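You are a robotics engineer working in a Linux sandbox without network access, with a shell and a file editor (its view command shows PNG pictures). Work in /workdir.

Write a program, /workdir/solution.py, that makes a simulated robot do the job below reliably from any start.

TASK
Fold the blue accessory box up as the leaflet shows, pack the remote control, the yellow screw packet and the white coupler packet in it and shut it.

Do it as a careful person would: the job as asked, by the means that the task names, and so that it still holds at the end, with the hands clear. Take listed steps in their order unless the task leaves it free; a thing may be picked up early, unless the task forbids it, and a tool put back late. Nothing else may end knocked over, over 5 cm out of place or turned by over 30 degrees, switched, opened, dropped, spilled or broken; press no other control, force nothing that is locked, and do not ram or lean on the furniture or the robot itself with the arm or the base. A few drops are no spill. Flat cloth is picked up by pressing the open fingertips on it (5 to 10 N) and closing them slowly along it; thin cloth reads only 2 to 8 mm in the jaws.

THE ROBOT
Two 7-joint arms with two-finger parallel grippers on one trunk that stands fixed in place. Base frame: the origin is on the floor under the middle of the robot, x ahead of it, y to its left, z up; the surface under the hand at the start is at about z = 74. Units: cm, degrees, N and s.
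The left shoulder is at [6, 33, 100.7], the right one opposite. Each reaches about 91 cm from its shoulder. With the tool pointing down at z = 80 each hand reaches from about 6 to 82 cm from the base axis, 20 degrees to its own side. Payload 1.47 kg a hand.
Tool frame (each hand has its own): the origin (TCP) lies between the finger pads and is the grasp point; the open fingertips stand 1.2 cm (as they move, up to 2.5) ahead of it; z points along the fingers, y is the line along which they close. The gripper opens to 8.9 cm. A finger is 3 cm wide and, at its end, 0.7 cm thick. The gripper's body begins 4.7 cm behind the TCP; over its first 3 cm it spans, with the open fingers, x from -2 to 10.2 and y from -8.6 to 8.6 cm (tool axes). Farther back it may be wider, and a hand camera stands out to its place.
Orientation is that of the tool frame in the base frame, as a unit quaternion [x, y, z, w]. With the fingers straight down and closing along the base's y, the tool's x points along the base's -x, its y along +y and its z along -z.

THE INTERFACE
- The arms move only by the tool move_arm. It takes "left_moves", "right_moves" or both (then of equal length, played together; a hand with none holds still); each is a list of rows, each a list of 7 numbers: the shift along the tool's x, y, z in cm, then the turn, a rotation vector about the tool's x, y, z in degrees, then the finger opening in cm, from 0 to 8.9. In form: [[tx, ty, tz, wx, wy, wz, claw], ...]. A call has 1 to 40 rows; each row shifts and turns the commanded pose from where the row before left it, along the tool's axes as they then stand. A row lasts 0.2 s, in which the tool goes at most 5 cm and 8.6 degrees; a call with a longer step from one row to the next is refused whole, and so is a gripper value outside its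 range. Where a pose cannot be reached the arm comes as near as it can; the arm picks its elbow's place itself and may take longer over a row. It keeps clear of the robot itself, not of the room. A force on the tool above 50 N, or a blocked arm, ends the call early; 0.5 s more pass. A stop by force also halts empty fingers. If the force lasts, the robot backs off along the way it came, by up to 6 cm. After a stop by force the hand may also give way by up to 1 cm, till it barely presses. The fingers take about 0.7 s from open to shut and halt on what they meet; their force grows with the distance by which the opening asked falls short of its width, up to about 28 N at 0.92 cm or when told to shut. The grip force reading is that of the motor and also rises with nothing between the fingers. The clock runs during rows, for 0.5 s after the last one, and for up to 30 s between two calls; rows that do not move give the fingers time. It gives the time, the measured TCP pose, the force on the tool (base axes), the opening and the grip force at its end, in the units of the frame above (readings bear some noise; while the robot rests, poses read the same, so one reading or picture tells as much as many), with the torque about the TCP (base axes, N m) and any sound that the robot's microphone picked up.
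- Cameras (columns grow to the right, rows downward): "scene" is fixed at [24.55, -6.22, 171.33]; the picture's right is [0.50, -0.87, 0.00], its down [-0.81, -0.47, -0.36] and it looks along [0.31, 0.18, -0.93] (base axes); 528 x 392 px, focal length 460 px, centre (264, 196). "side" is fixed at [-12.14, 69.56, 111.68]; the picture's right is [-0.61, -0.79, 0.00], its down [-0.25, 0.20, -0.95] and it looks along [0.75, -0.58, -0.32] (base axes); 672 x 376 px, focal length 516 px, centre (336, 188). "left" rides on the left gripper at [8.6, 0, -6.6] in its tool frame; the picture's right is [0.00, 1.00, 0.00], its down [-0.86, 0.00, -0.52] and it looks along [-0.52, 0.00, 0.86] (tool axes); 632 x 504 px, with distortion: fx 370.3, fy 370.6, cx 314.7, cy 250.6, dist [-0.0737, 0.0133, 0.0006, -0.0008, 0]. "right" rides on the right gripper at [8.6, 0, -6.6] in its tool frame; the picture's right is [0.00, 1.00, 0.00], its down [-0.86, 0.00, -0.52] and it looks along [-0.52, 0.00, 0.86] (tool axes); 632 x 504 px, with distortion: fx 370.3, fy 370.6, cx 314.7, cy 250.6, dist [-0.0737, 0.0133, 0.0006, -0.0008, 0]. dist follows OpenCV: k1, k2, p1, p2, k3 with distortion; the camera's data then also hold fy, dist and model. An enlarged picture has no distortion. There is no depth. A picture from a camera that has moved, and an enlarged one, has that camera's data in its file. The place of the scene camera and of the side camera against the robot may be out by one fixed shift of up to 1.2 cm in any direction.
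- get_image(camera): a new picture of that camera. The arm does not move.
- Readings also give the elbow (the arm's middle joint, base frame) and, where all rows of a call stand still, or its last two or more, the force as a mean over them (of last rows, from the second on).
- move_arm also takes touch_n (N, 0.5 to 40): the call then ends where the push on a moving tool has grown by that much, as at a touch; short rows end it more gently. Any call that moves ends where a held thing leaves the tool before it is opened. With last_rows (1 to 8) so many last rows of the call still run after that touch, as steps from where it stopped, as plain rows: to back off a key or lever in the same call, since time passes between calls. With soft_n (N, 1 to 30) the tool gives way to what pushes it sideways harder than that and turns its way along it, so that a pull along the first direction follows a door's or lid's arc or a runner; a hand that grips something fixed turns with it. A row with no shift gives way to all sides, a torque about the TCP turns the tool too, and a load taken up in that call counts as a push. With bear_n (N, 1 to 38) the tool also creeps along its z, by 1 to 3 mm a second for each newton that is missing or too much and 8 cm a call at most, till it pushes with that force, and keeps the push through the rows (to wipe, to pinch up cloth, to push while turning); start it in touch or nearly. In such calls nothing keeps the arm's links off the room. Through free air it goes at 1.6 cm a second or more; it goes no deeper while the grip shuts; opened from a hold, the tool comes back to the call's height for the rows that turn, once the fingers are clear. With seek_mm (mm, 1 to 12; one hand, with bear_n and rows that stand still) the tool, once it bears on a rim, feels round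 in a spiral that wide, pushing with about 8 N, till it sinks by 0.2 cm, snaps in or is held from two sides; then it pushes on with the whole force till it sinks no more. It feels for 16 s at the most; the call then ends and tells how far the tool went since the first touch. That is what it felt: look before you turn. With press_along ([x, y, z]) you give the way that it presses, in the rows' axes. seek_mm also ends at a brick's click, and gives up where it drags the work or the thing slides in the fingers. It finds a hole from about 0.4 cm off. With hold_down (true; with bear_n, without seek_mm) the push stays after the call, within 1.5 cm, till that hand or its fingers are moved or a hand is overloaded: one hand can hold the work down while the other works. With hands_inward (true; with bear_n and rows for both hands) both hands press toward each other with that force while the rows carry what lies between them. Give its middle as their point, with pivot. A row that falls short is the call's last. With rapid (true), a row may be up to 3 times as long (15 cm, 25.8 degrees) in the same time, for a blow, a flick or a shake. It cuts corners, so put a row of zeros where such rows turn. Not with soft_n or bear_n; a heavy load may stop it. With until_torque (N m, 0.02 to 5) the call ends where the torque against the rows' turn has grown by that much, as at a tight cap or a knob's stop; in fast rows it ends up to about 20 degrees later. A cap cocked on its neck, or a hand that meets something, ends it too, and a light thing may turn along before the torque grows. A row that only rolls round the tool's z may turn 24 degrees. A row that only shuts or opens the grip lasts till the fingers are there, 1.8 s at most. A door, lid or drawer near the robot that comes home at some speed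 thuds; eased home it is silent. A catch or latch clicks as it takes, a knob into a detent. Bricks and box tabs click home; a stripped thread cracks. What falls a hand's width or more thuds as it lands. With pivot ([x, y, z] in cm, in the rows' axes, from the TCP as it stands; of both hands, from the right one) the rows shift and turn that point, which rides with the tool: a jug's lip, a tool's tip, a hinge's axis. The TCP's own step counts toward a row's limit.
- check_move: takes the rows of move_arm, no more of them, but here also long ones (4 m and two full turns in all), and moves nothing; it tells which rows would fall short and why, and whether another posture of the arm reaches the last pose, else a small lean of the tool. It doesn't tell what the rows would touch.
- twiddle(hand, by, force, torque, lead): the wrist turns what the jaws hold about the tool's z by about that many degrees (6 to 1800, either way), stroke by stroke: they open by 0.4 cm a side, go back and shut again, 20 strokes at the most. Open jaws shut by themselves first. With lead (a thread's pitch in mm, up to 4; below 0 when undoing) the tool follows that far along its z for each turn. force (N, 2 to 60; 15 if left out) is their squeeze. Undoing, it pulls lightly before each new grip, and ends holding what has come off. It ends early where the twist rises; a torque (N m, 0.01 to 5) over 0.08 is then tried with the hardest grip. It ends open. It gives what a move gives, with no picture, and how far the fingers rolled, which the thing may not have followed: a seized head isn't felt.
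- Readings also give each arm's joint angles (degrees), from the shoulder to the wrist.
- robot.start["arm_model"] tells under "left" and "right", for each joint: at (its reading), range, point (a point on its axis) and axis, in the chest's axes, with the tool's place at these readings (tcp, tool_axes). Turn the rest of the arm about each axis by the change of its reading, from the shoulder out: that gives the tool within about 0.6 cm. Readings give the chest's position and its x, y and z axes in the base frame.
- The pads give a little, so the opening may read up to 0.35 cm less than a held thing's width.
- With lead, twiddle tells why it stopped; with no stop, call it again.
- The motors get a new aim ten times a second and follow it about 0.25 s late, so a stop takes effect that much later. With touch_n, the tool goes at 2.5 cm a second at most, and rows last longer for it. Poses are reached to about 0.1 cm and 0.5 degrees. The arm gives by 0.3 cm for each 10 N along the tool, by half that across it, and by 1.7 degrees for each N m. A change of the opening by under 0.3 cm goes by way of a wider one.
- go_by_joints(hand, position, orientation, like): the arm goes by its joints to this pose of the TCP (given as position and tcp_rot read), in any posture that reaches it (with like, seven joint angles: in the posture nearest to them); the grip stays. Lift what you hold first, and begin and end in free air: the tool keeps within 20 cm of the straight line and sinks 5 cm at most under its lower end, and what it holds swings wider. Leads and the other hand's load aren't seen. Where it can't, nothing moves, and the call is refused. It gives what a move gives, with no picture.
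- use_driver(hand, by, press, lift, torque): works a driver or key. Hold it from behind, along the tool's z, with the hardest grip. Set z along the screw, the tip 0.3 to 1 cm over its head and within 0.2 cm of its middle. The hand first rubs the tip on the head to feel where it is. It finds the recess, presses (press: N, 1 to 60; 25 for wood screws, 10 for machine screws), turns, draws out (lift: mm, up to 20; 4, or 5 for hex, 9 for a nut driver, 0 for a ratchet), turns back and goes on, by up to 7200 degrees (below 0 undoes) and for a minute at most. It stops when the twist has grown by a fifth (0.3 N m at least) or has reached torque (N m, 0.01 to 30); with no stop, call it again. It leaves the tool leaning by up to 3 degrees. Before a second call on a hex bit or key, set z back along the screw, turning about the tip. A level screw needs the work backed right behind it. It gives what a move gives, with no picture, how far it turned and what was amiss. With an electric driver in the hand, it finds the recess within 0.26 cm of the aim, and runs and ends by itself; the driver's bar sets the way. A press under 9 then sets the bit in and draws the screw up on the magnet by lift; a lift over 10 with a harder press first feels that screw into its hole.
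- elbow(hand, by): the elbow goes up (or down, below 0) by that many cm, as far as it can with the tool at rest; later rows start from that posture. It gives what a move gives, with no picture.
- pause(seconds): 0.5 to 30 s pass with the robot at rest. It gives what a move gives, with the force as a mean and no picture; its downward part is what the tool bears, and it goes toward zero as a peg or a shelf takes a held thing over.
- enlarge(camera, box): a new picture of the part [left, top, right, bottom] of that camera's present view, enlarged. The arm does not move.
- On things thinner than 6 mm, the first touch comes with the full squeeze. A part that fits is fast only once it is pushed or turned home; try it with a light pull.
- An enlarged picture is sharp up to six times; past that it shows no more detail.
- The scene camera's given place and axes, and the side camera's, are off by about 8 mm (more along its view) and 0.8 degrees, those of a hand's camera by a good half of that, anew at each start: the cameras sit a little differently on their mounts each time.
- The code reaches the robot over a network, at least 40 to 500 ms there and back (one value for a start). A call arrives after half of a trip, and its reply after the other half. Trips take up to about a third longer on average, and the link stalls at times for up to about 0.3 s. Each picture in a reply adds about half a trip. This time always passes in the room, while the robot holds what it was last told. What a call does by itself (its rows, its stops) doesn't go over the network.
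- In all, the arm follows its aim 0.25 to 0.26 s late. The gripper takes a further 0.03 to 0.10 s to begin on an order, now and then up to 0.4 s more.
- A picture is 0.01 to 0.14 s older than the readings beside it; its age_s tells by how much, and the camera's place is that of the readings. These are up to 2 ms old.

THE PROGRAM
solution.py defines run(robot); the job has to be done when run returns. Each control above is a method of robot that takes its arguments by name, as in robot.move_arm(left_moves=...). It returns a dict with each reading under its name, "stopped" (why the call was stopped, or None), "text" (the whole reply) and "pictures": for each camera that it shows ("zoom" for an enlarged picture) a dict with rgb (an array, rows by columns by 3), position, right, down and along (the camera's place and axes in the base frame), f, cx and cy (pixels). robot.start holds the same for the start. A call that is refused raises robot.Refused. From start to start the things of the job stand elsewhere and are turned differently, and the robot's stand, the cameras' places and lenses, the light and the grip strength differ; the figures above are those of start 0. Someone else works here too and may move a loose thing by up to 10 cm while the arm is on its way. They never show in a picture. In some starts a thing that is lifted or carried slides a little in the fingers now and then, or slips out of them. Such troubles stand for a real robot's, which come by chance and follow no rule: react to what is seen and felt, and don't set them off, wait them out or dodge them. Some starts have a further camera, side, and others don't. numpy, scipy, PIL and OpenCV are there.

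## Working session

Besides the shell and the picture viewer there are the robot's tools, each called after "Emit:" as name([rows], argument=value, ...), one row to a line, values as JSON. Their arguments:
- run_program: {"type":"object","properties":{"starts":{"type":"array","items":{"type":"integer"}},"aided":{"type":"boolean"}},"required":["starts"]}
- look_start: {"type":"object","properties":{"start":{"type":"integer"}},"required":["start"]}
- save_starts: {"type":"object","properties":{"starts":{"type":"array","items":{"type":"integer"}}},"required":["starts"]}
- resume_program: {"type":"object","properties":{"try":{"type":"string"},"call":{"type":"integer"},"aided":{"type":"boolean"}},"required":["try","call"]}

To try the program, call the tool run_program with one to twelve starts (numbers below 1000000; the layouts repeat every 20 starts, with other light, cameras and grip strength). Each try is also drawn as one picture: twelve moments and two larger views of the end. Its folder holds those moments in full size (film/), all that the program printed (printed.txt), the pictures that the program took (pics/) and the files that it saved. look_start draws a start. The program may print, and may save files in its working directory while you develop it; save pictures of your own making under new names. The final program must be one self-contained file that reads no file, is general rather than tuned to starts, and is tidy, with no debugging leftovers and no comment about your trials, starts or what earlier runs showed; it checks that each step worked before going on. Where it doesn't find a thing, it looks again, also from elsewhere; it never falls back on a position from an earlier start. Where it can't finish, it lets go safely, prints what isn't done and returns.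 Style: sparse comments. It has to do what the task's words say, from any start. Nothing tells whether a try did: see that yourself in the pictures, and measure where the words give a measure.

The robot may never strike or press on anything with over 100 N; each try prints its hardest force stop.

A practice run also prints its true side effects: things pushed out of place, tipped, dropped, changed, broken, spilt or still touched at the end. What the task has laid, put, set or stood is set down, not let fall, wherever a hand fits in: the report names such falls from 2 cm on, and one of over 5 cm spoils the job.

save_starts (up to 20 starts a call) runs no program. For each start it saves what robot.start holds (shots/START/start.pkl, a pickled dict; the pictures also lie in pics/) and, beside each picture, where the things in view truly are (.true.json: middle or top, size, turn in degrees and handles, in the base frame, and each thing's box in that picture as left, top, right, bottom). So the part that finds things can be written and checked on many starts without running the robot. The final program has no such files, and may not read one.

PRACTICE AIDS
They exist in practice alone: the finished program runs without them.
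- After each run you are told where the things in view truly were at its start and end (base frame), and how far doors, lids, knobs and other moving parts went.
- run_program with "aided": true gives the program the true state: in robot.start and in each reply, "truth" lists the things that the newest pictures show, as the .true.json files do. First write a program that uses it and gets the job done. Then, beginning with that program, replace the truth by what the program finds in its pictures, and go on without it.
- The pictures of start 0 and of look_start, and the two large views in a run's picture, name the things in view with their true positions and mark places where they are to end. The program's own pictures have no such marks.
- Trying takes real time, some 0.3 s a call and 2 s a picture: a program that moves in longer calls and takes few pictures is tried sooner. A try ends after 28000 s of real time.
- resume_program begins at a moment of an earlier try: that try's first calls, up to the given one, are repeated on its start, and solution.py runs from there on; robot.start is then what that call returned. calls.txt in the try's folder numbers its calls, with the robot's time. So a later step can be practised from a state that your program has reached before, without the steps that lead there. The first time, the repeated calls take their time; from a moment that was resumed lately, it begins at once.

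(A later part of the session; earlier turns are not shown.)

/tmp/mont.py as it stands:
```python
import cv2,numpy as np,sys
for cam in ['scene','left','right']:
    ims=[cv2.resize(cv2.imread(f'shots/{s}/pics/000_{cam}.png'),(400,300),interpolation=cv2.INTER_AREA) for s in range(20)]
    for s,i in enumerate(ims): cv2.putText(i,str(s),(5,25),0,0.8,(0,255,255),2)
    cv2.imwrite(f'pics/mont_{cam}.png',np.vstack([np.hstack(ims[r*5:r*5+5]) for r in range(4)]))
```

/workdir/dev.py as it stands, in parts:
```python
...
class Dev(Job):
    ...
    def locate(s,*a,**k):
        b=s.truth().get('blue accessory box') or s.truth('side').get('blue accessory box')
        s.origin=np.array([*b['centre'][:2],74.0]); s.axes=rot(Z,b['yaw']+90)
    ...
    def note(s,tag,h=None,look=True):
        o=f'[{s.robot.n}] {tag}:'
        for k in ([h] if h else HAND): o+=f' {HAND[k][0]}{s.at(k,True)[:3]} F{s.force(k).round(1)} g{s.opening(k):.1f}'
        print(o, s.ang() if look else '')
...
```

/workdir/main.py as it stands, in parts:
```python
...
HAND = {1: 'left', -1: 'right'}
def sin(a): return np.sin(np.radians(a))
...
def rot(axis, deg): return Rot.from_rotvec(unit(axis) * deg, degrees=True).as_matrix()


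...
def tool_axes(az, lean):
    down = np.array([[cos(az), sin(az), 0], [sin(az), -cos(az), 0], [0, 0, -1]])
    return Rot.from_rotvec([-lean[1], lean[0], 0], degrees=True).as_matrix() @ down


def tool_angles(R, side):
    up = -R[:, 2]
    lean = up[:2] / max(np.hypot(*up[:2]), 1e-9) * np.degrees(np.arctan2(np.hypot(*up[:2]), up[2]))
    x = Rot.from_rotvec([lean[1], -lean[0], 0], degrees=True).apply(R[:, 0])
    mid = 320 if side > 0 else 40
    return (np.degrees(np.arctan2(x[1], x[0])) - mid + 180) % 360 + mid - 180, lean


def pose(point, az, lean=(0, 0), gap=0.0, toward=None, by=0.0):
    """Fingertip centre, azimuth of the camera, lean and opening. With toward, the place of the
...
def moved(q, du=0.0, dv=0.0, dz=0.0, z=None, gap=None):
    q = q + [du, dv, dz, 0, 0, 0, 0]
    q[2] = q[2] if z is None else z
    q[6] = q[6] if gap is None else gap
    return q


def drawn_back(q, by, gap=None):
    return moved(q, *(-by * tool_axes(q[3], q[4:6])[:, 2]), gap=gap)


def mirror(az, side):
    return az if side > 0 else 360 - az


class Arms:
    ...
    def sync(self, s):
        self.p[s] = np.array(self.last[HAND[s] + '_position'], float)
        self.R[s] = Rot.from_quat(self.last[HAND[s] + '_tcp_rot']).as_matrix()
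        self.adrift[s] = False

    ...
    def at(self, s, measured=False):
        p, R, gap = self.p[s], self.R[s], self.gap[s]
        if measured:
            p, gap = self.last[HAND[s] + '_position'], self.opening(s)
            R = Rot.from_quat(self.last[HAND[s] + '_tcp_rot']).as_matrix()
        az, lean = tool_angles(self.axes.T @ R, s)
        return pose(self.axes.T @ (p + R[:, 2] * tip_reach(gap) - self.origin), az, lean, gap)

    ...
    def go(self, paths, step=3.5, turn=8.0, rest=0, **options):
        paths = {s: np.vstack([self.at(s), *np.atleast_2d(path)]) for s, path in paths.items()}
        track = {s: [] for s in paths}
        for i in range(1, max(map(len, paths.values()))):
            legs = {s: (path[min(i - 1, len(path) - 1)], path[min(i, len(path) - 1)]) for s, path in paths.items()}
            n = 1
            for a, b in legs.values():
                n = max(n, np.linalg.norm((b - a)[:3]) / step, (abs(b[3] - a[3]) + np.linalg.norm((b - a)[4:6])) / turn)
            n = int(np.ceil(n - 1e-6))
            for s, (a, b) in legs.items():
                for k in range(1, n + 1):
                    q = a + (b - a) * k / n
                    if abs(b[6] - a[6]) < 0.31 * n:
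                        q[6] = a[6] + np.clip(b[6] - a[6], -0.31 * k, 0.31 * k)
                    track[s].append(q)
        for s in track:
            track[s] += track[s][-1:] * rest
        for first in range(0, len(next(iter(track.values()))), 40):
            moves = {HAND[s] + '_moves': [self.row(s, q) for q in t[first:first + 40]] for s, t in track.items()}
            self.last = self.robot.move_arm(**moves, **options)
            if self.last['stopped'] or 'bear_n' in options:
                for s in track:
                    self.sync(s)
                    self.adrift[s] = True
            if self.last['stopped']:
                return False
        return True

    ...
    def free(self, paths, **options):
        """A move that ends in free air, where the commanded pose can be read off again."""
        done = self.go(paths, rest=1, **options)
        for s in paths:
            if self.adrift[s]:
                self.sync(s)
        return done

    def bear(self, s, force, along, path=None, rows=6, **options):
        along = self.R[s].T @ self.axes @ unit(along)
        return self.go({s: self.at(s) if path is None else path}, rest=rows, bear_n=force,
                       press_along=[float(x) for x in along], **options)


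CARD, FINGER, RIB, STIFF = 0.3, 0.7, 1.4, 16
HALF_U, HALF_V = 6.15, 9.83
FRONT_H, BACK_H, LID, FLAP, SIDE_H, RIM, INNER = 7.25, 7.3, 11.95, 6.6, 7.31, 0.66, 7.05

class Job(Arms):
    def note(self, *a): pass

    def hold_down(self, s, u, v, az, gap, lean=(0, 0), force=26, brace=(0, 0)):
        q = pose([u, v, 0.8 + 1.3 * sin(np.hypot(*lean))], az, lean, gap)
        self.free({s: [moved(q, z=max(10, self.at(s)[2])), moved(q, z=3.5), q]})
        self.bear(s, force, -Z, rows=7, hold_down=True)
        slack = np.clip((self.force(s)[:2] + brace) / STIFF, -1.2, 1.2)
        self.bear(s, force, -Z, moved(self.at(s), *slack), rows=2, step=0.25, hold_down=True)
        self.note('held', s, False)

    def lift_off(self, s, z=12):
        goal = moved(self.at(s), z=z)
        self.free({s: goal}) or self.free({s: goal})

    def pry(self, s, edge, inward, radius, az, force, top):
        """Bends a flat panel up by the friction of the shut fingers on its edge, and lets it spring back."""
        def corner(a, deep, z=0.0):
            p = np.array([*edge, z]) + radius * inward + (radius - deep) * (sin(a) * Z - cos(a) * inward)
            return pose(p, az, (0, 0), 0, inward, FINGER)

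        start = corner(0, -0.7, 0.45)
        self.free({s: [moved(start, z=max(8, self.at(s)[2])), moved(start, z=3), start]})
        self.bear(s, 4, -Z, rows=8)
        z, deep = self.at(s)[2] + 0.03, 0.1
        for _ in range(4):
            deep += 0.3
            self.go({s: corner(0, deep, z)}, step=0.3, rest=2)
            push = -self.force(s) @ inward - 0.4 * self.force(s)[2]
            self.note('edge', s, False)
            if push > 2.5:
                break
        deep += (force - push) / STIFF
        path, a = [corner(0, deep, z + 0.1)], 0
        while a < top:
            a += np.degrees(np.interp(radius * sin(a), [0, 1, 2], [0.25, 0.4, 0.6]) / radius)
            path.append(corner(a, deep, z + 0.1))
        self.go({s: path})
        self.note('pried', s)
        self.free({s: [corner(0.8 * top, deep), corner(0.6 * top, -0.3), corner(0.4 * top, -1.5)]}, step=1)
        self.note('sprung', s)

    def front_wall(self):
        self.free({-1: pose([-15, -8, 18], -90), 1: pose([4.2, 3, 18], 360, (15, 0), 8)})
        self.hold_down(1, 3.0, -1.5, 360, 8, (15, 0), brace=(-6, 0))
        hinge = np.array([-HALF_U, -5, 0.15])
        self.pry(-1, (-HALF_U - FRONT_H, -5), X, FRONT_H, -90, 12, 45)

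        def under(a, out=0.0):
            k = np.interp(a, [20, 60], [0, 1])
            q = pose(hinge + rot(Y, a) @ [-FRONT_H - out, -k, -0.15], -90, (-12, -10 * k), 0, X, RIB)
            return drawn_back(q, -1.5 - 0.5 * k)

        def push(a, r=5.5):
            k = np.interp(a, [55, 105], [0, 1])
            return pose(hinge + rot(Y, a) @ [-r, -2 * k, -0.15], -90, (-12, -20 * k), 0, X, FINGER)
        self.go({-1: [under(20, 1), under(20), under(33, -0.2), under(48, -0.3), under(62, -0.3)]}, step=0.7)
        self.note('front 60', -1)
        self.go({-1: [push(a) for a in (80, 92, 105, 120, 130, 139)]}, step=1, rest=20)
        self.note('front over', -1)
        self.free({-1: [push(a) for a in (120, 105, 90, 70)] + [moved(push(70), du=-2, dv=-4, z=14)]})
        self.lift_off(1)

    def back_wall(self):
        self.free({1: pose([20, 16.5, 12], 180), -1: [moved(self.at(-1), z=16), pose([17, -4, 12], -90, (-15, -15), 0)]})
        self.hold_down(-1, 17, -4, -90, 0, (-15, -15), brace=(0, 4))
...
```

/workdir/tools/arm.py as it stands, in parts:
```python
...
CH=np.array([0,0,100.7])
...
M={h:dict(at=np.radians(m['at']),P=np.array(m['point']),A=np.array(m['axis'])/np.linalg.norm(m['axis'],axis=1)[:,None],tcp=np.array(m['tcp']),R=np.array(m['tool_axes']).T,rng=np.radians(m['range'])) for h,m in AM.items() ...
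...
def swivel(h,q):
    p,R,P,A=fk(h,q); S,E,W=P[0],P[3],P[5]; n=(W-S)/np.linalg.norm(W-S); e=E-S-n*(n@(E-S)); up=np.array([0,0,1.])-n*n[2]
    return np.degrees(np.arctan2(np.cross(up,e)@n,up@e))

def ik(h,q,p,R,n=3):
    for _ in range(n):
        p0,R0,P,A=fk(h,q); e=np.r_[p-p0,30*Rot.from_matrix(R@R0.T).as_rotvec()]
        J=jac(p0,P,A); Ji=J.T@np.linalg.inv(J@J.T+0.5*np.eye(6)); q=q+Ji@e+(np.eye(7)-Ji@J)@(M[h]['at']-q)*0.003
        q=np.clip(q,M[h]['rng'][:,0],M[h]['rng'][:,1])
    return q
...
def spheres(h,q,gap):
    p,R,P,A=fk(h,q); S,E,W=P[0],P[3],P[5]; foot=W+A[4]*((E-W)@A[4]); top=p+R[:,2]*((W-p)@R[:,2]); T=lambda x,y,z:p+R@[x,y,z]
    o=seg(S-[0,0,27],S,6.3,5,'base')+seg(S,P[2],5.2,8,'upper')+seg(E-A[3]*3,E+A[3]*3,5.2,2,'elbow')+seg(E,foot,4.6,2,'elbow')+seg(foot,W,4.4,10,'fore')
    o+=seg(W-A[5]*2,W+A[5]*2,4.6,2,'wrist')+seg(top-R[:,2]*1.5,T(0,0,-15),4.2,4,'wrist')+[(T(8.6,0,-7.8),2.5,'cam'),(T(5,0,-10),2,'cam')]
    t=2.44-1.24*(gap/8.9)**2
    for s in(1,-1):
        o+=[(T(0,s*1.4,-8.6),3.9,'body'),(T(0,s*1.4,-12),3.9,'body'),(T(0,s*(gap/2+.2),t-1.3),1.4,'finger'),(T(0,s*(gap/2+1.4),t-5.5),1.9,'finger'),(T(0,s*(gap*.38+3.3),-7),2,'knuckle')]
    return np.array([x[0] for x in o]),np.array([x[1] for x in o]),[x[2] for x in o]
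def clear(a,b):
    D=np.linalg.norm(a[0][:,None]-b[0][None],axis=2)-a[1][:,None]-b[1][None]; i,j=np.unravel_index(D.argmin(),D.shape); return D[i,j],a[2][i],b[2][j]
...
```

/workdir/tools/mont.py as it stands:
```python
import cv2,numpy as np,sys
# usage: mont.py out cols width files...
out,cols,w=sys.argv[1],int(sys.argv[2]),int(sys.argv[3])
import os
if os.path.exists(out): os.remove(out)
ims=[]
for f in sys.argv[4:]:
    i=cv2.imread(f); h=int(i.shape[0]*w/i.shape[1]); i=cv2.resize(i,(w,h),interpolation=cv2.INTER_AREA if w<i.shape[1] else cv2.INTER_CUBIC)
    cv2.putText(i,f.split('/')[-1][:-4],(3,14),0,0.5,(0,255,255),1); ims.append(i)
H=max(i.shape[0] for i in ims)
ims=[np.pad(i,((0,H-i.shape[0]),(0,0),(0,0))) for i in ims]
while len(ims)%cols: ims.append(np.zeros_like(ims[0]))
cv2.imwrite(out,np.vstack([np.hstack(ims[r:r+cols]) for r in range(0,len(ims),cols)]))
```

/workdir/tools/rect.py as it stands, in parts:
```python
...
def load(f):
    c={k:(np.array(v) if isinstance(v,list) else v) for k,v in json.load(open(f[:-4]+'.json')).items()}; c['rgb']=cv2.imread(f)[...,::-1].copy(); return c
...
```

```bash
cd /workdir; cat > tools/fake.py <<'EOF'
# dry run of solution.py on a kinematic robot: crashes, long rows, reach and arm-arm clearance.  usage: fake.py [layouts|all] 
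import sys,pickle,runpy,json,os,io,contextlib,numpy as np
sys.path.insert(0,'/workdir/tools')
from arm import *
class Refused(Exception): pass
class Fake:
    Refused=Refused
    def __init__(s,n):
        s.start=pickle.load(open(f'/workdir/shots/{n}/start.pkl','rb')); s.s=dict(s.start); s.s['text']=''; s.s['stopped']=None
        t=json.load(open(f'/workdir/shots/{n}/pics/000_scene.true.json')); s.s['truth']=t if isinstance(t,list) else t['things']; s.t=0
        s.q={h:np.radians(s.s[h+'_joint angles']) for h in M}; s.off=np.array(s.s['chest position'])-CH; s.bad={}; s.n=0
        s.sp={h:spheres(h,s.q[h],8) for h in M}
    def where(s):
        f=sys._getframe(); o=''
        while f:
            if f.f_code.co_filename.endswith(('main.py','solution.py')) and f.f_code.co_name not in('go','free','bear','run','hold_down','lift_off','fly'): o=o or f'{f.f_code.co_name}:{f.f_lineno}'
            f=f.f_back
        return o
    def flag(s,kind,val,txt):
        k=(s.where(),kind)
        if k not in s.bad or val<s.bad[k][0]: s.bad[k]=(val,txt)
    def move_arm(s,left_moves=None,right_moves=None,**k):
        s.s=dict(s.s); s.n+=1; R={h:r for h,r in(('left',left_moves),('right',right_moves)) if r}; n=len(left_moves or right_moves); assert n<=40
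        for i in range(n):
            for h,rows in R.items():
                r=rows[i]; p=np.array(s.s[h+'_position'],float); Q=Rot.from_quat(s.s[h+'_tcp_rot'])
                assert np.linalg.norm(r[:3])<=5 and np.linalg.norm(r[3:6])<=8.6 and 0<=r[6]<=8.9,(h,r)
                p=p+Q.apply(r[:3]); Q=Q*Rot.from_rotvec(r[3:6],degrees=True)
                s.s[h+'_position']=p; s.s[h+'_tcp_rot']=Q.as_quat(); s.s[h+'_finger_gap']=r[6]
                if np.abs(r[:6]).max()<1e-3: continue
                s.q[h]=q=ik(h,s.q[h],p-s.off,Q.as_matrix(),2); s.sp[h]=sp=spheres(h,q,r[6]); s.s[h+'_joint angles']=np.degrees(q)
                m=np.degrees(np.minimum(q-M[h]['rng'][:,0],M[h]['rng'][:,1]-q)); m[3]=min(np.degrees(q[3])-25,m[3])
                if m.min()<4: s.flag('J'+h[0],m.min(),f'{h[0]}J{m.argmin()+1}={np.degrees(q[m.argmin()]):.0f}')
                if abs(swivel(h,q))>70: s.flag('sw'+h[0],-abs(swivel(h,q)),f'{h[0]}sw{swivel(h,q):.0f}')
                z=[(c[2]-r_-74,nm) for c,r_,nm in zip(*sp) if nm not in('base','finger')]
                if min(z)[0]<0.8: s.flag('z'+h[0],min(z)[0],f'{h[0]}{min(z)[1]} low {min(z)[0]:.1f}')
                own=[j for j,nm in enumerate(sp[2]) if nm in('base',)],[j for j,nm in enumerate(sp[2]) if nm in('wrist','body','cam','knuckle','finger')]
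                c=clear(*[(sp[0][j],sp[1][j],[sp[2][x] for x in j]) for j in own])
                if c[0]<2: s.flag('self'+h[0],c[0],f'{h[0]}self {c[0]:.1f}')
            c=clear(s.sp['left'],s.sp['right'])
            if c[0]<1.2: s.flag('c',c[0],'%.1f %s/%s'%c)
        s.t+=0.5+0.2*n
        return s.s
    def get_image(s,camera): return s.s
    def pause(s,seconds): return s.s
    def enlarge(s,camera,box): return dict(pictures=dict(zoom=dict(rgb=np.zeros((4,4,3),np.uint8))))
def one(n):
    f=Fake(n)
    with contextlib.redirect_stdout(io.StringIO()): runpy.run_path('/workdir/solution.py')['run'](f)
    return f'{n} t{f.t:.0f} '+'; '.join(f'{k[0]} {v[1]}' for k,v in f.bad.items())
if __name__=='__main__':
    os.chdir('/tmp'); os.environ['FAKE']='1'; a=sys.argv[1:] or ['0']
    import multiprocessing as mp
    for o in mp.Pool(2).imap(one,range(20) if a==['all'] else map(int,a)): print(o)
EOF
cat > solution.py <<'EOF'
import sys; sys.path.insert(0,'/workdir')
from dev import *
def run(robot):
    j=Dev(robot); j.locate(); j.front_wall()
EOF
export OMP_NUM_THREADS=1 OPENBLAS_NUM_THREADS=1; time python3 tools/fake.py all; python3 - <<'EOF'
import pickle
for n in range(20):
    s=pickle.load(open(f'/workdir/shots/{n}/start.pkl','rb')); print(n,s['chest position'],s['left_position'],s['right_position'],s['left_joint angles'][:3],list(s['pictures']))
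EOF
```

```text
0 t41 pry:166 0.3 fore/wrist; front_wall:200 rJ7=175
1 t41 pry:166 -0.2 fore/wrist; pry:181 1.1 fore/wrist
2 t41 
3 t41 front_wall:187 rJ7=175; front_wall:187 rsw180; pry:166 rJ2=-116; pry:166 rsw167; pry:171 rJ2=-116; pry:171 rsw128; pry:181 rJ1=-175; pry:181 rsw124; pry:183 rJ1=-175; pry:183 rsw124; front_wall:200 rJ1=-175; front_wall:200 rsw121; front_wall:202 rJ1=-175; front_wall:202 rsw-143; front_wall:202 rself -7.1; front_wall:204 rJ4=-3; front_wall:204 rsw-179; front_wall:204 rself -7.3; front_wall:204 rknuckle low -19.4
4 t41 front_wall:200 rJ7=175; front_wall:204 rJ7=175
5 t41 
6 t41 pry:166 -1.5 fore/wrist; pry:181 0.1 fore/wrist; pry:183 0.6 fore/wrist
7 t41 front_wall:188 -3.1 fore/wrist; pry:166 -4.7 fore/wrist; pry:181 -0.8 fore/wrist; pry:183 -0.1 fore/wrist
8 t42 front_wall:187 0.9 fore/wrist; front_wall:188 -7.4 fore/wrist; pry:166 -5.0 fore/wrist; pry:181 -2.1 fore/wrist; pry:183 -1.5 fore/wrist; front_wall:204 -1.5 fore/wrist; front_wall:205 -0.5 fore/wrist
9 t42 
10 t41 front_wall:200 rJ7=173
11 t41 pry:166 -0.6 fore/wrist; pry:181 0.4 fore/wrist; pry:183 0.9 fore/wrist
12 t42 front_wall:187 0.9 fore/wrist; front_wall:188 -7.1 fore/wrist; pry:166 -4.7 fore/wrist; pry:181 -1.9 fore/wrist; pry:183 -1.3 fore/wrist; front_wall:204 -1.3 fore/wrist; front_wall:205 -0.4 fore/wrist
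13 t42 front_wall:188 -0.3 fore/wrist; pry:166 -3.3 fore/wrist; pry:181 -1.2 fore/wrist; pry:183 -0.7 fore/wrist
14 t41 
15 t42 pry:166 rJ7=171; front_wall:200 rJ7=175
16 t42 front_wall:187 rJ7=175; front_wall:187 rsw-180; pry:166 rJ2=-116; pry:166 rsw171; pry:166 -1.0 fore/wrist; pry:171 rJ2=-116; pry:171 rsw143; pry:181 rJ2=-116; pry:181 rsw146; pry:181 0.1 fore/body; pry:183 rJ2=-116; pry:183 rsw145; pry:183 0.6 fore/body; front_wall:200 rJ2=-116; front_wall:200 rsw141; front_wall:202 rJ2=-116; front_wall:202 rsw129; front_wall:204 rJ1=-175; front_wall:204 rsw136; front_wall:204 rself -2.2; front_wall:204 rwrist low -3.6
17 t41 pry:166 -0.5 fore/wrist; pry:181 0.9 fore/wrist
18 t41 pry:166 0.6 fore/wrist; front_wall:200 rJ7=171
19 t41 
0 [-0.0, -0.0, 100.7] [41.13, 21.23, 104.49] [42.64, -17.99, 106.94] [70.8, -30.1, -41.4] ['scene', 'right', 'left', 'side']
1 [0.0, -0.0, 100.69] [41.61, 20.23, 105.79] [42.0, -19.46, 104.57] [71.5, -27.8, -41.2] ['scene', 'right', 'left', 'side']
2 [0.01, -0.02, 100.7] [43.47, 15.91, 105.97] [39.46, -24.19, 106.03] [40.0, -13.5, -13.6] ['scene', 'right', 'left', 'side']
3 [-0.0, 0.01, 100.7] [36.97, 27.86, 108.27] [39.19, -55.4, 106.1] [58.1, -40.7, -32.7] ['scene', 'right', 'left', 'side']
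4 [-0.01, 0.0, 100.7] [61.09, 23.88, 97.37] [40.62, -22.19, 106.89] [-29.4, 23.0, 46.9] ['scene', 'right', 'left', 'side']
5 [-0.02, -0.0, 100.67] [39.83, 23.59, 104.25] [45.81, -6.69, 100.02] [81.4, -42.9, -47.4] ['scene', 'right', 'left', 'side']
6 [0.01, -0.01, 100.71] [37.04, 27.74, 108.26] [44.3, -13.41, 102.23] [62.8, -42.5, -35.1] ['scene', 'right', 'left', 'side']
7 [-0.01, -0.0, 100.69] [45.71, 28.89, 104.53] [37.43, -11.5, 108.14] [70.6, -28.6, -52.2] ['scene', 'right', 'left', 'side']
8 [-0.0, -0.0, 100.72] [44.56, 29.42, 99.35] [38.7, -5.97, 107.99] [52.8, -23.1, -41.6] ['scene', 'right', 'left', 'side']
9 [-0.01, -0.01, 100.7] [62.11, 19.74, 97.89] [42.69, -17.88, 102.1] [-26.3, 28.9, 51.4] ['scene', 'right', 'left', 'side']
10 [0.0, -0.03, 100.7] [42.82, 17.57, 101.2] [37.32, -11.85, 107.77] [73.4, -21.8, -44.0] ['scene', 'right', 'left', 'side']
11 [0.0, 0.01, 100.71] [43.36, 16.14, 101.91] [41.51, -20.48, 105.2] [39.6, -13.5, -13.8] ['scene', 'right', 'left', 'side']
12 [0.01, -0.0, 100.69] [41.54, 20.42, 106.67] [45.77, -19.95, 106.18] [71.5, -28.1, -40.8] ['scene', 'right', 'left', 'side']
13 [-0.02, 0.0, 100.68] [43.92, 14.58, 101.92] [40.74, -21.99, 105.24] [40.0, -11.1, -13.0] ['scene', 'right', 'left', 'side']
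14 [0.01, 0.01, 100.7] [44.83, 11.46, 105.25] [54.16, -32.74, 99.76] [32.0, -6.9, -2.8] ['scene', 'right', 'left', 'side']
15 [-0.01, -0.0, 100.72] [59.17, 30.85, 101.79] [37.95, -9.74, 107.38] [119.8, -35.3, -96.8] ['scene', 'right', 'left', 'side']
16 [0.0, -0.0, 100.71] [41.53, 20.43, 107.09] [35.23, -60.42, 100.17] [37.8, -20.6, -15.0] ['scene', 'right', 'left', 'side']
17 [0.0, -0.01, 100.7] [45.34, 21.84, 99.85] [43.94, -14.51, 105.89] [76.9, -23.0, -53.5] ['scene', 'right', 'left', 'side']
18 [0.0, 0.0, 100.69] [56.54, 32.93, 98.71] [45.06, -10.61, 104.37] [110.0, -48.9, -83.5] ['scene', 'right', 'left', 'side']
19 [-0.02, 0.01, 100.69] [56.73, 20.41, 97.77] [40.57, -22.29, 106.41] [127.8, -38.7, -94.6] ['scene', 'right', 'left', 'side']
real	0m7.121s
user	0m11.940s
sys	0m0.419s
```

```bash
cd /workdir; python3 - <<'EOF'
import pickle,sys
sys.path.insert(0,'tools'); from arm import *
np.set_printoptions(precision=0,suppress=True,linewidth=200)
for n in range(20):
    s=pickle.load(open(f'/workdir/shots/{n}/start.pkl','rb')); print(n,*[f"{np.array(s[h+'_joint angles'])} q{np.round(s[h+'_tcp_rot'],1).tolist()} sw{swivel(h,np.radians(s[h+'_joint angles'])):.0f}" for h in('left','right')])
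EOF
```

```text
0 [  71.  -30.  -41.  124.  -20.   80. -143.] q[0.0, 1.0, 0.0, 0.0] sw-27 [  66.  -21.  -36.  116.  -12.   81. -147.] q[0.0, 1.0, 0.0, 0.0] sw17
1 [  72.  -28.  -41.  121.  -18.   81. -143.] q[-0.0, 1.0, 0.0, 0.0] sw-25 [  66.  -24.  -37.  122.  -15.   78. -146.] q[0.0, 1.0, 0.0, 0.0] sw20
2 [  40.  -14.  -14.  116.   -3.   78. -153.] q[0.0, 1.0, 0.0, 0.0] sw-4 [  75.  -40.  -43.  125.  -26.   87. -139.] q[0.0, 1.0, 0.0, 0.0] sw40
3 [  58.  -41.  -33.  126.  -21.   90. -148.] q[0.0, 1.0, 0.0, 0.0] sw-36 [-52. -16.  16. 117.   4.  78. 142.] q[0.0, 1.0, 0.0, 0.0] sw-6
4 [ -29.   23.   47.   94.  -18.   71. -159.] q[-0.0, 1.0, 0.0, 0.0] sw-18 [  78.  -36.  -44.  121.  -24.   86. -139.] q[0.0, 1.0, 0.0, 0.0] sw36
5 [  81.  -43.  -47.  127.  -30.   86. -135.] q[-0.0, 1.0, 0.0, 0.0] sw-45 [  28.    0.    5.  111.    0.   69. -146.] q[0.0, 1.0, 0.0, 0.0] sw0
6 [  63.  -42.  -35.  126.  -23.   91. -145.] q[0.0, 1.0, 0.0, 0.0] sw-40 [  54.  -10.  -25.  118.   -5.   72. -149.] q[0.0, 1.0, 0.0, 0.0] sw5
7 [  71.  -29.  -52.  119.  -23.   80. -154.] q[0.0, 1.0, 0.0, 0.0] sw-30 [  48.  -19.  -11.  117.   -4.   82. -142.] q[0.0, 1.0, 0.0, 0.0] sw5
8 [  53.  -23.  -42.  129.  -16.   69. -161.] q[0.0, 1.0, 0.0, 0.0] sw-19 [  35.  -11.    4.  110.    1.   81. -141.] q[0.0, 1.0, 0.0, 0.0] sw-1
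9 [ -26.   29.   51.   88.  -23.   75. -152.] q[-0.0, 1.0, 0.0, 0.0] sw-24 [  82.  -26.  -50.  123.  -21.   75. -139.] q[0.0, 1.0, 0.0, 0.0] sw26
10 [  73.  -22.  -44.  125.  -16.   72. -144.] q[-0.0, 1.0, 0.0, 0.0] sw-19 [  56.  -21.  -18.  118.   -6.   82. -140.] q[0.0, 1.0, 0.0, 0.0] sw9
11 [  40.  -14.  -14.  122.   -3.   71. -153.] q[0.0, 1.0, 0.0, 0.0] sw-4 [  80.  -33.  -47.  122.  -24.   82. -139.] q[0.0, 1.0, 0.0, 0.0] sw33
12 [  72.  -28.  -41.  120.  -18.   83. -143.] q[-0.0, 1.0, 0.0, 0.0] sw-26 [  94.  -30.  -60.  113.  -26.   84. -139.] q[0.0, 1.0, 0.0, 0.0] sw35
13 [  40.  -11.  -13.  120.   -3.   71. -152.] q[0.0, 1.0, 0.0, 0.0] sw-3 [  78.  -36.  -46.  124.  -25.   84. -139.] q[0.0, 1.0, 0.0, 0.0] sw36
14 [  32.   -7.   -3.  110.   -0.   76. -151.] q[0.0, 1.0, 0.0, 0.0] sw-0 [ 100.  -30.  -85.  109.  -31.   76. -156.] q[0.0, 1.0, 0.0, 0.0] sw36
15 [ 120.  -35.  -97.   94.  -35.   83. -154.] q[0.0, 1.0, 0.0, 0.0] sw-41 [  50.  -17.  -12.  116.   -4.   80. -141.] q[0.0, 1.0, 0.0, 0.0] sw5
16 [  38.  -21.  -15.  120.   -5.   80. -155.] q[0.0, 1.0, 0.0, 0.0] sw-8 [-40. -14.  -3. 126.  -1.  68. 138.] q[0.0, 1.0, 0.0, 0.0] sw1
17 [  77.  -23.  -54.  124.  -19.   71. -148.] q[0.0, 1.0, 0.0, 0.0] sw-23 [  64.  -14.  -34.  114.   -8.   78. -147.] q[0.0, 1.0, 0.0, 0.0] sw10
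18 [ 110.  -49.  -84.  103.  -49.   86. -146.] q[-0.0, 1.0, 0.0, 0.0] sw-57 [  29.   -6.    1.  111.    0.   75. -150.] q[0.0, 1.0, 0.0, 0.0] sw-0
19 [ 128.  -39.  -95.  101.  -40.   79. -139.] q[-0.0, 1.0, 0.0, 0.0] sw-44 [  78.  -36.  -44.  122.  -24.   86. -139.] q[0.0, 1.0, 0.0, 0.0] sw36
```

```bash
cd /workdir
python3 - <<'EOF'
s=open('/workdir/tools/fake.py').read()
s=s.replace("    def get_image(","""    def go_by_joints(s,hand,position,orientation,like=None):
        s.s=dict(s.s); q=np.radians(like) if like is not None else s.q[hand]
        s.q[hand]=q=ik(hand,q,np.array(position)-s.off,Rot.from_quat(orientation).as_matrix(),30); s.sp[hand]=spheres(hand,q,8)
        s.s[hand+'_position']=np.array(position,float); s.s[hand+'_tcp_rot']=orientation; s.s[hand+'_joint angles']=np.degrees(q); s.t+=4
        return s.s
    def get_image(""")
open('/workdir/tools/fake.py','w').write(s)
EOF
cat > /tmp/home.py <<'EOF'
import sys; sys.path.insert(0,'/workdir/tools'); sys.path.insert(0,'/workdir')
from arm import *
from main import tool_axes
np.set_printoptions(precision=0,suppress=True,linewidth=200)
for h,p,az,q in(('left',[40,38,103],360,[0,-20,0,125,0,75,0]),('right',[40,-30,103],0,[0,-20,0,125,0,75,0])):
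    q=ik(h,np.radians(q),np.array(p),tool_axes(az,(0,0)),30); print(np.degrees(q),swivel(h,q))
EOF
python3 /tmp/home.py; python3 tools/mont.py pics/m.png 4 480 $(for n in 0 2 5 6 8 9 14 15; do echo shots/$n/pics/000_scene.png; done) 
```

```text
[ -0. -27.  -7. 132.  -3.  75.  -5.] -4.30606567942573
[  4. -27.   1. 132.   1.  75.   5.] -0.7276418356061515
```

View /workdir/pics/m.png

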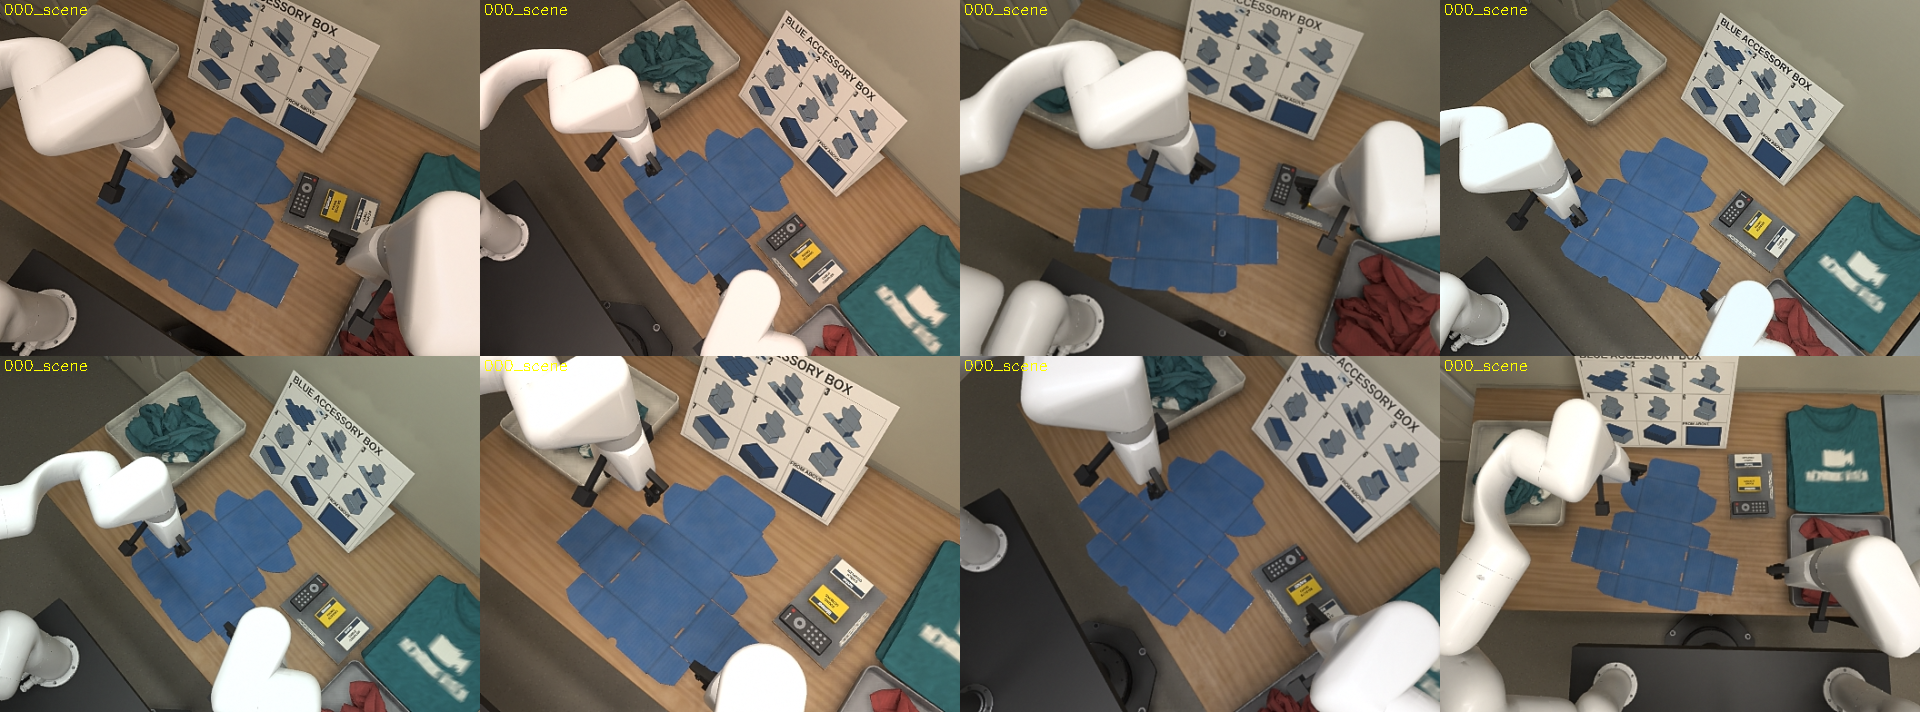

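```bash
cd /workdir; cat tools/rect.py | head -30; python3 tools/mont.py pics/m.png 2 800 shots/6/pics/000_scene.png shots/6/pics/000_side.png
```

```text
import sys,json; sys.path.insert(0,'/workdir')
from lib import *
def load(f):
    c={k:(np.array(v) if isinstance(v,list) else v) for k,v in json.load(open(f[:-4]+'.json')).items()}; c['rgb']=cv2.imread(f)[...,::-1].copy(); return c
def rect(c,o,yaw,u0,u1,v0,v1,s,z=74.3):
    U,V=np.meshgrid(np.arange(u1,u0,-1/s),np.arange(v1,v0,-1/s),indexing='ij')
    P=np.stack([U,V,0*U],-1)@rot(Z,yaw).T+[o[0],o[1],z]
    m=project(c,P).astype(np.float32)
    im=cv2.remap(c['rgb'][...,::-1],m[...,0],m[...,1],cv2.INTER_CUBIC)
    for u in range(int(np.ceil(u0)),int(u1)+1):
        for v in range(int(np.ceil(v0)),int(v1)+1):
            cv2.circle(im,(int(round((v1-v)*s)),int(round((u1-u)*s))),2 if u%5==0 and v%5==0 else 1,(0,255,255),-1)
            if u%5==0 and v%5==0: cv2.putText(im,f'{u},{v}',(int((v1-v)*s)+3,int((u1-u)*s)-3),0,0.4,(255,255,255))
    return im
if __name__=='__main__':
    d='runs/003_start4/pics/'
    a=rect(load(d+'009_left.png'),[35.6,15],0,-15,9,-2,27,36)
    b=rect(load(d+'017_left.png'),[35.6,15],0,5,34,-2,17,36)
    a=np.pad(a,((0,b.shape[0]-a.shape[0]),(0,0),(0,0)))
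    cv2.imwrite('pics/m.png',np.hstack([a,b]))
```

View /workdir/pics/m.png

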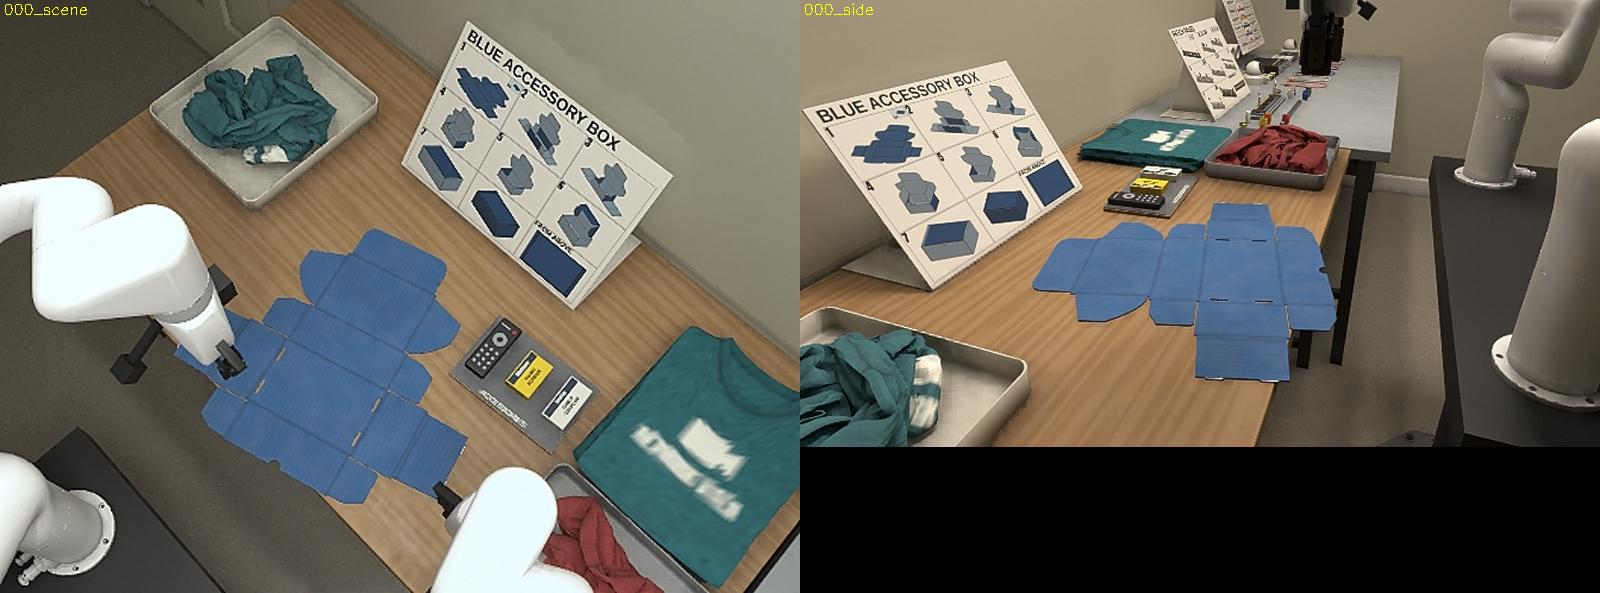

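```bash
cd /workdir; python3 - <<'EOF'
s=open('main.py').read()
s=s.replace('''def mirror(az, side):''','''def turned(q, point, axis, deg):
    R = rot(axis, deg)
    az, lean = tool_angles(R @ tool_axes(q[3], q[4:6]), q[3])
    return pose(point + R @ (q[:3] - point), az, lean, q[6])


def mirror(az, side):''')
s=s.replace('''def tool_angles(R, side):''','''def tool_angles(R, mid):''').replace("    mid = 320 if side > 0 else 40\n","")
s=s.replace("tool_angles(self.axes.T @ R, s)","tool_angles(self.axes.T @ R, 180 + 140 * s)")
s=s.replace('''            if self.last['stopped'] or 'bear_n' in options:
                for s in track:
                    self.sync(s)
                    self.adrift[s] = True
            if self.last['stopped']:
                return False
''','''            failed = self.last['stopped'] or 'out of reach' in self.last['text']
            if failed or 'bear_n' in options:
                for s in track:
                    self.sync(s)
                    self.adrift[s] = True
            if failed:
                return False
''')
s=s.replace('''    def bear(self''','''    def home(self, s):
        az = 180 + 180 * s
        self.last = self.robot.go_by_joints(
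            hand=HAND[s], position=[40, 4 + 34 * s, 103], like=[0, -27, 0, 132, 0, 75, 0],
            orientation=[float(x) for x in Rot.from_matrix(tool_axes(az, (0, 0))).as_quat()])
        self.sync(s)

    def bear(self''')
i=s.index('    def front_wall')
s=s[:i]+'''    def front_wall(self):
        v = PAR.get('v', 3)
        lean = PAR.get('lean', (0, -10))
        self.free({1: pose([-15, v, 12], 450), -1: pose([3, v - 6, 14], 0, lean, 8)})
        self.hold_down(-1, 3.5, v - 3, 0, 8, (0, 0), brace=(-6, 0))
        hinge = np.array([-HALF_U, v, 0.15])
        self.pry(1, (-HALF_U - FRONT_H, v), X, FRONT_H, 450, 12, 45)

        def under(a, out=0.0):
            k = np.interp(a, [20, 60], [0, 1])
            q = pose(hinge + rot(Y, a) @ [-FRONT_H - out, k, -0.15], 450, (-12, 8 * k), 0, X, RIB)
            return drawn_back(q, -1.5 - 0.5 * k)

        def push(a, r=5.5):
            k = np.interp(a, [55, 105], [0, 1])
            return pose(hinge + rot(Y, a) @ [-r, (6.5 - v) * k, -0.15], 450, (-12, 20 * k), 0, X, FINGER)
        self.go({1: [under(20, 1), under(20), under(33, -0.2), under(48, -0.3), under(62, -0.3)]}, step=0.7)
        self.note('front 60', 1)
        self.go({1: [push(a) for a in (80, 92, 105, 120, 130, 139)]}, step=1, rest=20)
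        self.note('front over', 1)
        self.free({1: [push(a) for a in (120, 105, 90, 70)] + [moved(push(70), du=-1, dv=4, z=14)]})
        self.lift_off(-1)
'''
s=s.replace("class Job(Arms):","PAR = {}\n\n\nclass Job(Arms):")
open('main.py','w').write(s)
EOF
cat > solution.py <<'EOF'
import sys,os; sys.path.insert(0,'/workdir')
from dev import *
main.PAR.update(eval(os.environ.get('PAR','{}')))
def run(robot):
    j=Dev(robot); j.home(1); j.home(-1); j.locate(); j.front_wall()
EOF
export OMP_NUM_THREADS=1 OPENBLAS_NUM_THREADS=1; for v in 3 -3; do echo v $v; PAR="dict(v=$v)" python3 tools/fake.py all | grep -v 't[0-9]* $' | cut -c1-250; done
```

```text
v 3
0 t45 front_wall:218 lJ4=181; front_wall:218 lself 1.0; front_wall:220 lJ4=179; front_wall:220 lself 2.0; front_wall:222 lJ4=177
1 t45 front_wall:218 lJ4=177
2 t44 pry:197 0.8 wrist/wrist; pry:199 1.0 wrist/wrist
3 t45 front_wall:218 lJ4=181; front_wall:218 lself 0.8; front_wall:220 lJ4=181; front_wall:220 lself 0.7; front_wall:220 lsw76; front_wall:222 lJ4=181; front_wall:222 lself 0.7; front_wall:222 lsw75
4 t45 front_wall:218 lJ4=181; front_wall:218 lself 0.8; front_wall:220 lJ4=181; front_wall:220 lself 0.9; front_wall:222 lJ4=181; front_wall:222 lself 0.9
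5 t45 pry:182 lJ4=178; pry:187 lJ4=178; pry:199 lJ4=178; front_wall:218 lJ4=181; front_wall:218 lself 0.8; front_wall:220 lJ4=181; front_wall:220 lself -4.5; front_wall:220 lsw-109; front_wall:222 lJ4=181; front_wall:222 lsw174; front_wall:222 lself 
6 t45 front_wall:206 rJ4=-1; front_wall:206 rsw-171; pry:197 0.2 wrist/wrist; pry:199 0.5 wrist/wrist; front_wall:223 rJ4=28
7 t45 front_wall:206 rJ4=17; front_wall:206 rsw-166; pry:182 lJ4=179; pry:187 lJ4=179; pry:199 lJ4=179; front_wall:218 lJ4=181; front_wall:218 lself 1.4; front_wall:220 lJ4=180; front_wall:220 lself 1.9; front_wall:222 lJ4=178; front_wall:223 rJ4=22;
8 t45 front_wall:206 rJ4=23; front_wall:218 lJ4=178; front_wall:223 rJ4=-3; front_wall:223 rsw-180
10 t45 pry:182 lJ4=177; pry:187 lJ4=177; pry:199 lJ4=178; front_wall:218 lJ4=181; front_wall:218 lself 0.8; front_wall:220 lJ4=181; front_wall:220 lself 0.8; front_wall:222 lJ4=181; front_wall:222 lself 0.8
12 t45 front_wall:218 lJ4=179
14 t45 pry:197 -0.1 wrist/wrist; pry:199 0.1 wrist/wrist; front_wall:218 lJ7=175
15 t45 pry:182 lJ4=177; pry:199 lJ4=177; front_wall:218 lJ4=181; front_wall:218 lself 1.6
18 t45 front_wall:218 lJ4=181; front_wall:218 lself 0.9; front_wall:220 lJ4=181; front_wall:220 lself 0.8; front_wall:222 lJ4=181; front_wall:222 lself 0.8
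19 t45 pry:197 0.7 wrist/wrist; pry:199 0.9 wrist/wrist
v -3
2 t45 pry:197 0.1 wrist/wrist; pry:199 0.3 wrist/wrist; front_wall:218 lJ7=172
3 t46 front_wall:220 lJ4=181; front_wall:220 lself 0.7; front_wall:222 lJ4=181; front_wall:222 lself 0.7
4 t45 front_wall:220 lJ4=180; front_wall:220 lself 1.3; front_wall:222 lJ4=180; front_wall:222 lself 1.4
5 t46 pry:197 0.7 wrist/wrist; pry:199 0.9 wrist/wrist; front_wall:220 lJ4=181; front_wall:220 lself -2.3; front_wall:220 lsw-112; front_wall:222 lJ2=-116; front_wall:222 lsw-157; front_wall:222 lself -7.4; front_wall:222 -4.5 elbow/wrist; front_wall
6 t46 pry:197 -0.1 wrist/wrist; pry:199 0.1 wrist/wrist
7 t46 front_wall:218 lJ4=181; front_wall:218 lself 1.3; front_wall:220 lJ4=178
9 t45 pry:197 0.7 wrist/wrist; pry:199 0.9 wrist/wrist
10 t45 front_wall:220 lJ4=181; front_wall:220 lself 0.9; front_wall:222 lJ4=181; front_wall:222 lself 0.9
11 t45 pry:197 0.8 wrist/wrist; pry:199 1.0 wrist/wrist
12 t45 front_wall:218 lJ4=178
14 t46 pry:182 lJ7=175; pry:187 lJ7=175; pry:187 1.1 wrist/wrist; pry:197 lJ7=172; pry:197 -0.9 wrist/wrist; pry:199 -0.6 wrist/wrist; front_wall:218 lJ7=175; front_wall:220 lJ7=175
15 t46 front_wall:218 lJ4=181; front_wall:218 lself 1.3
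18 t45 pry:197 1.1 wrist/wrist; front_wall:220 lJ4=181; front_wall:220 lself 0.8; front_wall:222 lJ4=181; front_wall:222 lself 0.8
19 t45 pry:197 0.1 wrist/wrist; pry:199 0.3 wrist/wrist; front_wall:218 lJ7=175
```

```bash
cd /workdir; python3 - <<'EOF'
s=open('main.py').read()
s=s.replace('''    def pry(self, s, edge, inward, radius, az, force, top):''','''    def pry(self, s, edge, inward, radius, az, lean, force, top):''')
s=s.replace("return pose(p, az, (0, 0), 0, inward, FINGER)","return pose(p + 1.1 * sin(np.hypot(*lean)) * Z, az, lean, 0, inward, FINGER)")
s=s.replace("z, deep = self.at(s)[2] + 0.03, 0.1","z, deep = self.at(s)[2] + 0.03 - corner(0, 0)[2], 0.1")
i=s.index('    def front_wall')
s=s[:i]+'''    def front_wall(self):
        v, side = PAR.get('v', -7), PAR.get('side', -20)
        self.free({-1: pose([-15, v, 12], 90, (0, side)), 1: pose([3.5, v + 4, 14], 360, gap=8)})
        self.hold_down(1, 3.8, v + 3.5, 360, 8, brace=(-6, 0))
        hinge = np.array([-HALF_U, v, 0.15])
        self.pry(-1, (-HALF_U - FRONT_H, v), X, FRONT_H, 90, (0, side), 12, 45)

        def under(a, out=0.0):
            q = pose(hinge + rot(Y, a) @ [-FRONT_H - out, 0, -0.15], 90, (-12, side), 0, X, RIB)
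            return drawn_back(q, np.interp(a, [20, 60], [-1.5, -2]))

        def push(a, r=5.5):
            return pose(hinge + rot(Y, a) @ [-r, 0, -0.15], 90, (-15, side), 0, X, FINGER)
        self.go({-1: [under(20, 1), under(20), under(33, -0.2), under(48, -0.3), under(62, -0.3)]}, step=0.7)
        self.note('front 60', -1)
        self.go({-1: [push(a) for a in (80, 92, 105, 120, 130, 139)]}, step=1, rest=20)
        self.note('front over', -1)
        self.free({-1: [push(a) for a in (120, 105, 90, 70)] + [moved(push(70), du=-1, dv=-4, z=14)]})
        self.lift_off(1)
'''
open('main.py','w').write(s)
EOF
export OMP_NUM_THREADS=1 OPENBLAS_NUM_THREADS=1; for v in -20 -28; do echo v $v; PAR="dict(side=$v)" python3 tools/fake.py all | grep -v 't[0-9]* $' | cut -c1-250; done
```

```text
v -20
4 t44 front_wall:219 rJ1=175; front_wall:219 0.9 wrist/cam
v -28
4 t45 front_wall:219 rJ5=175
16 t45 front_wall:219 rJ1=175
```

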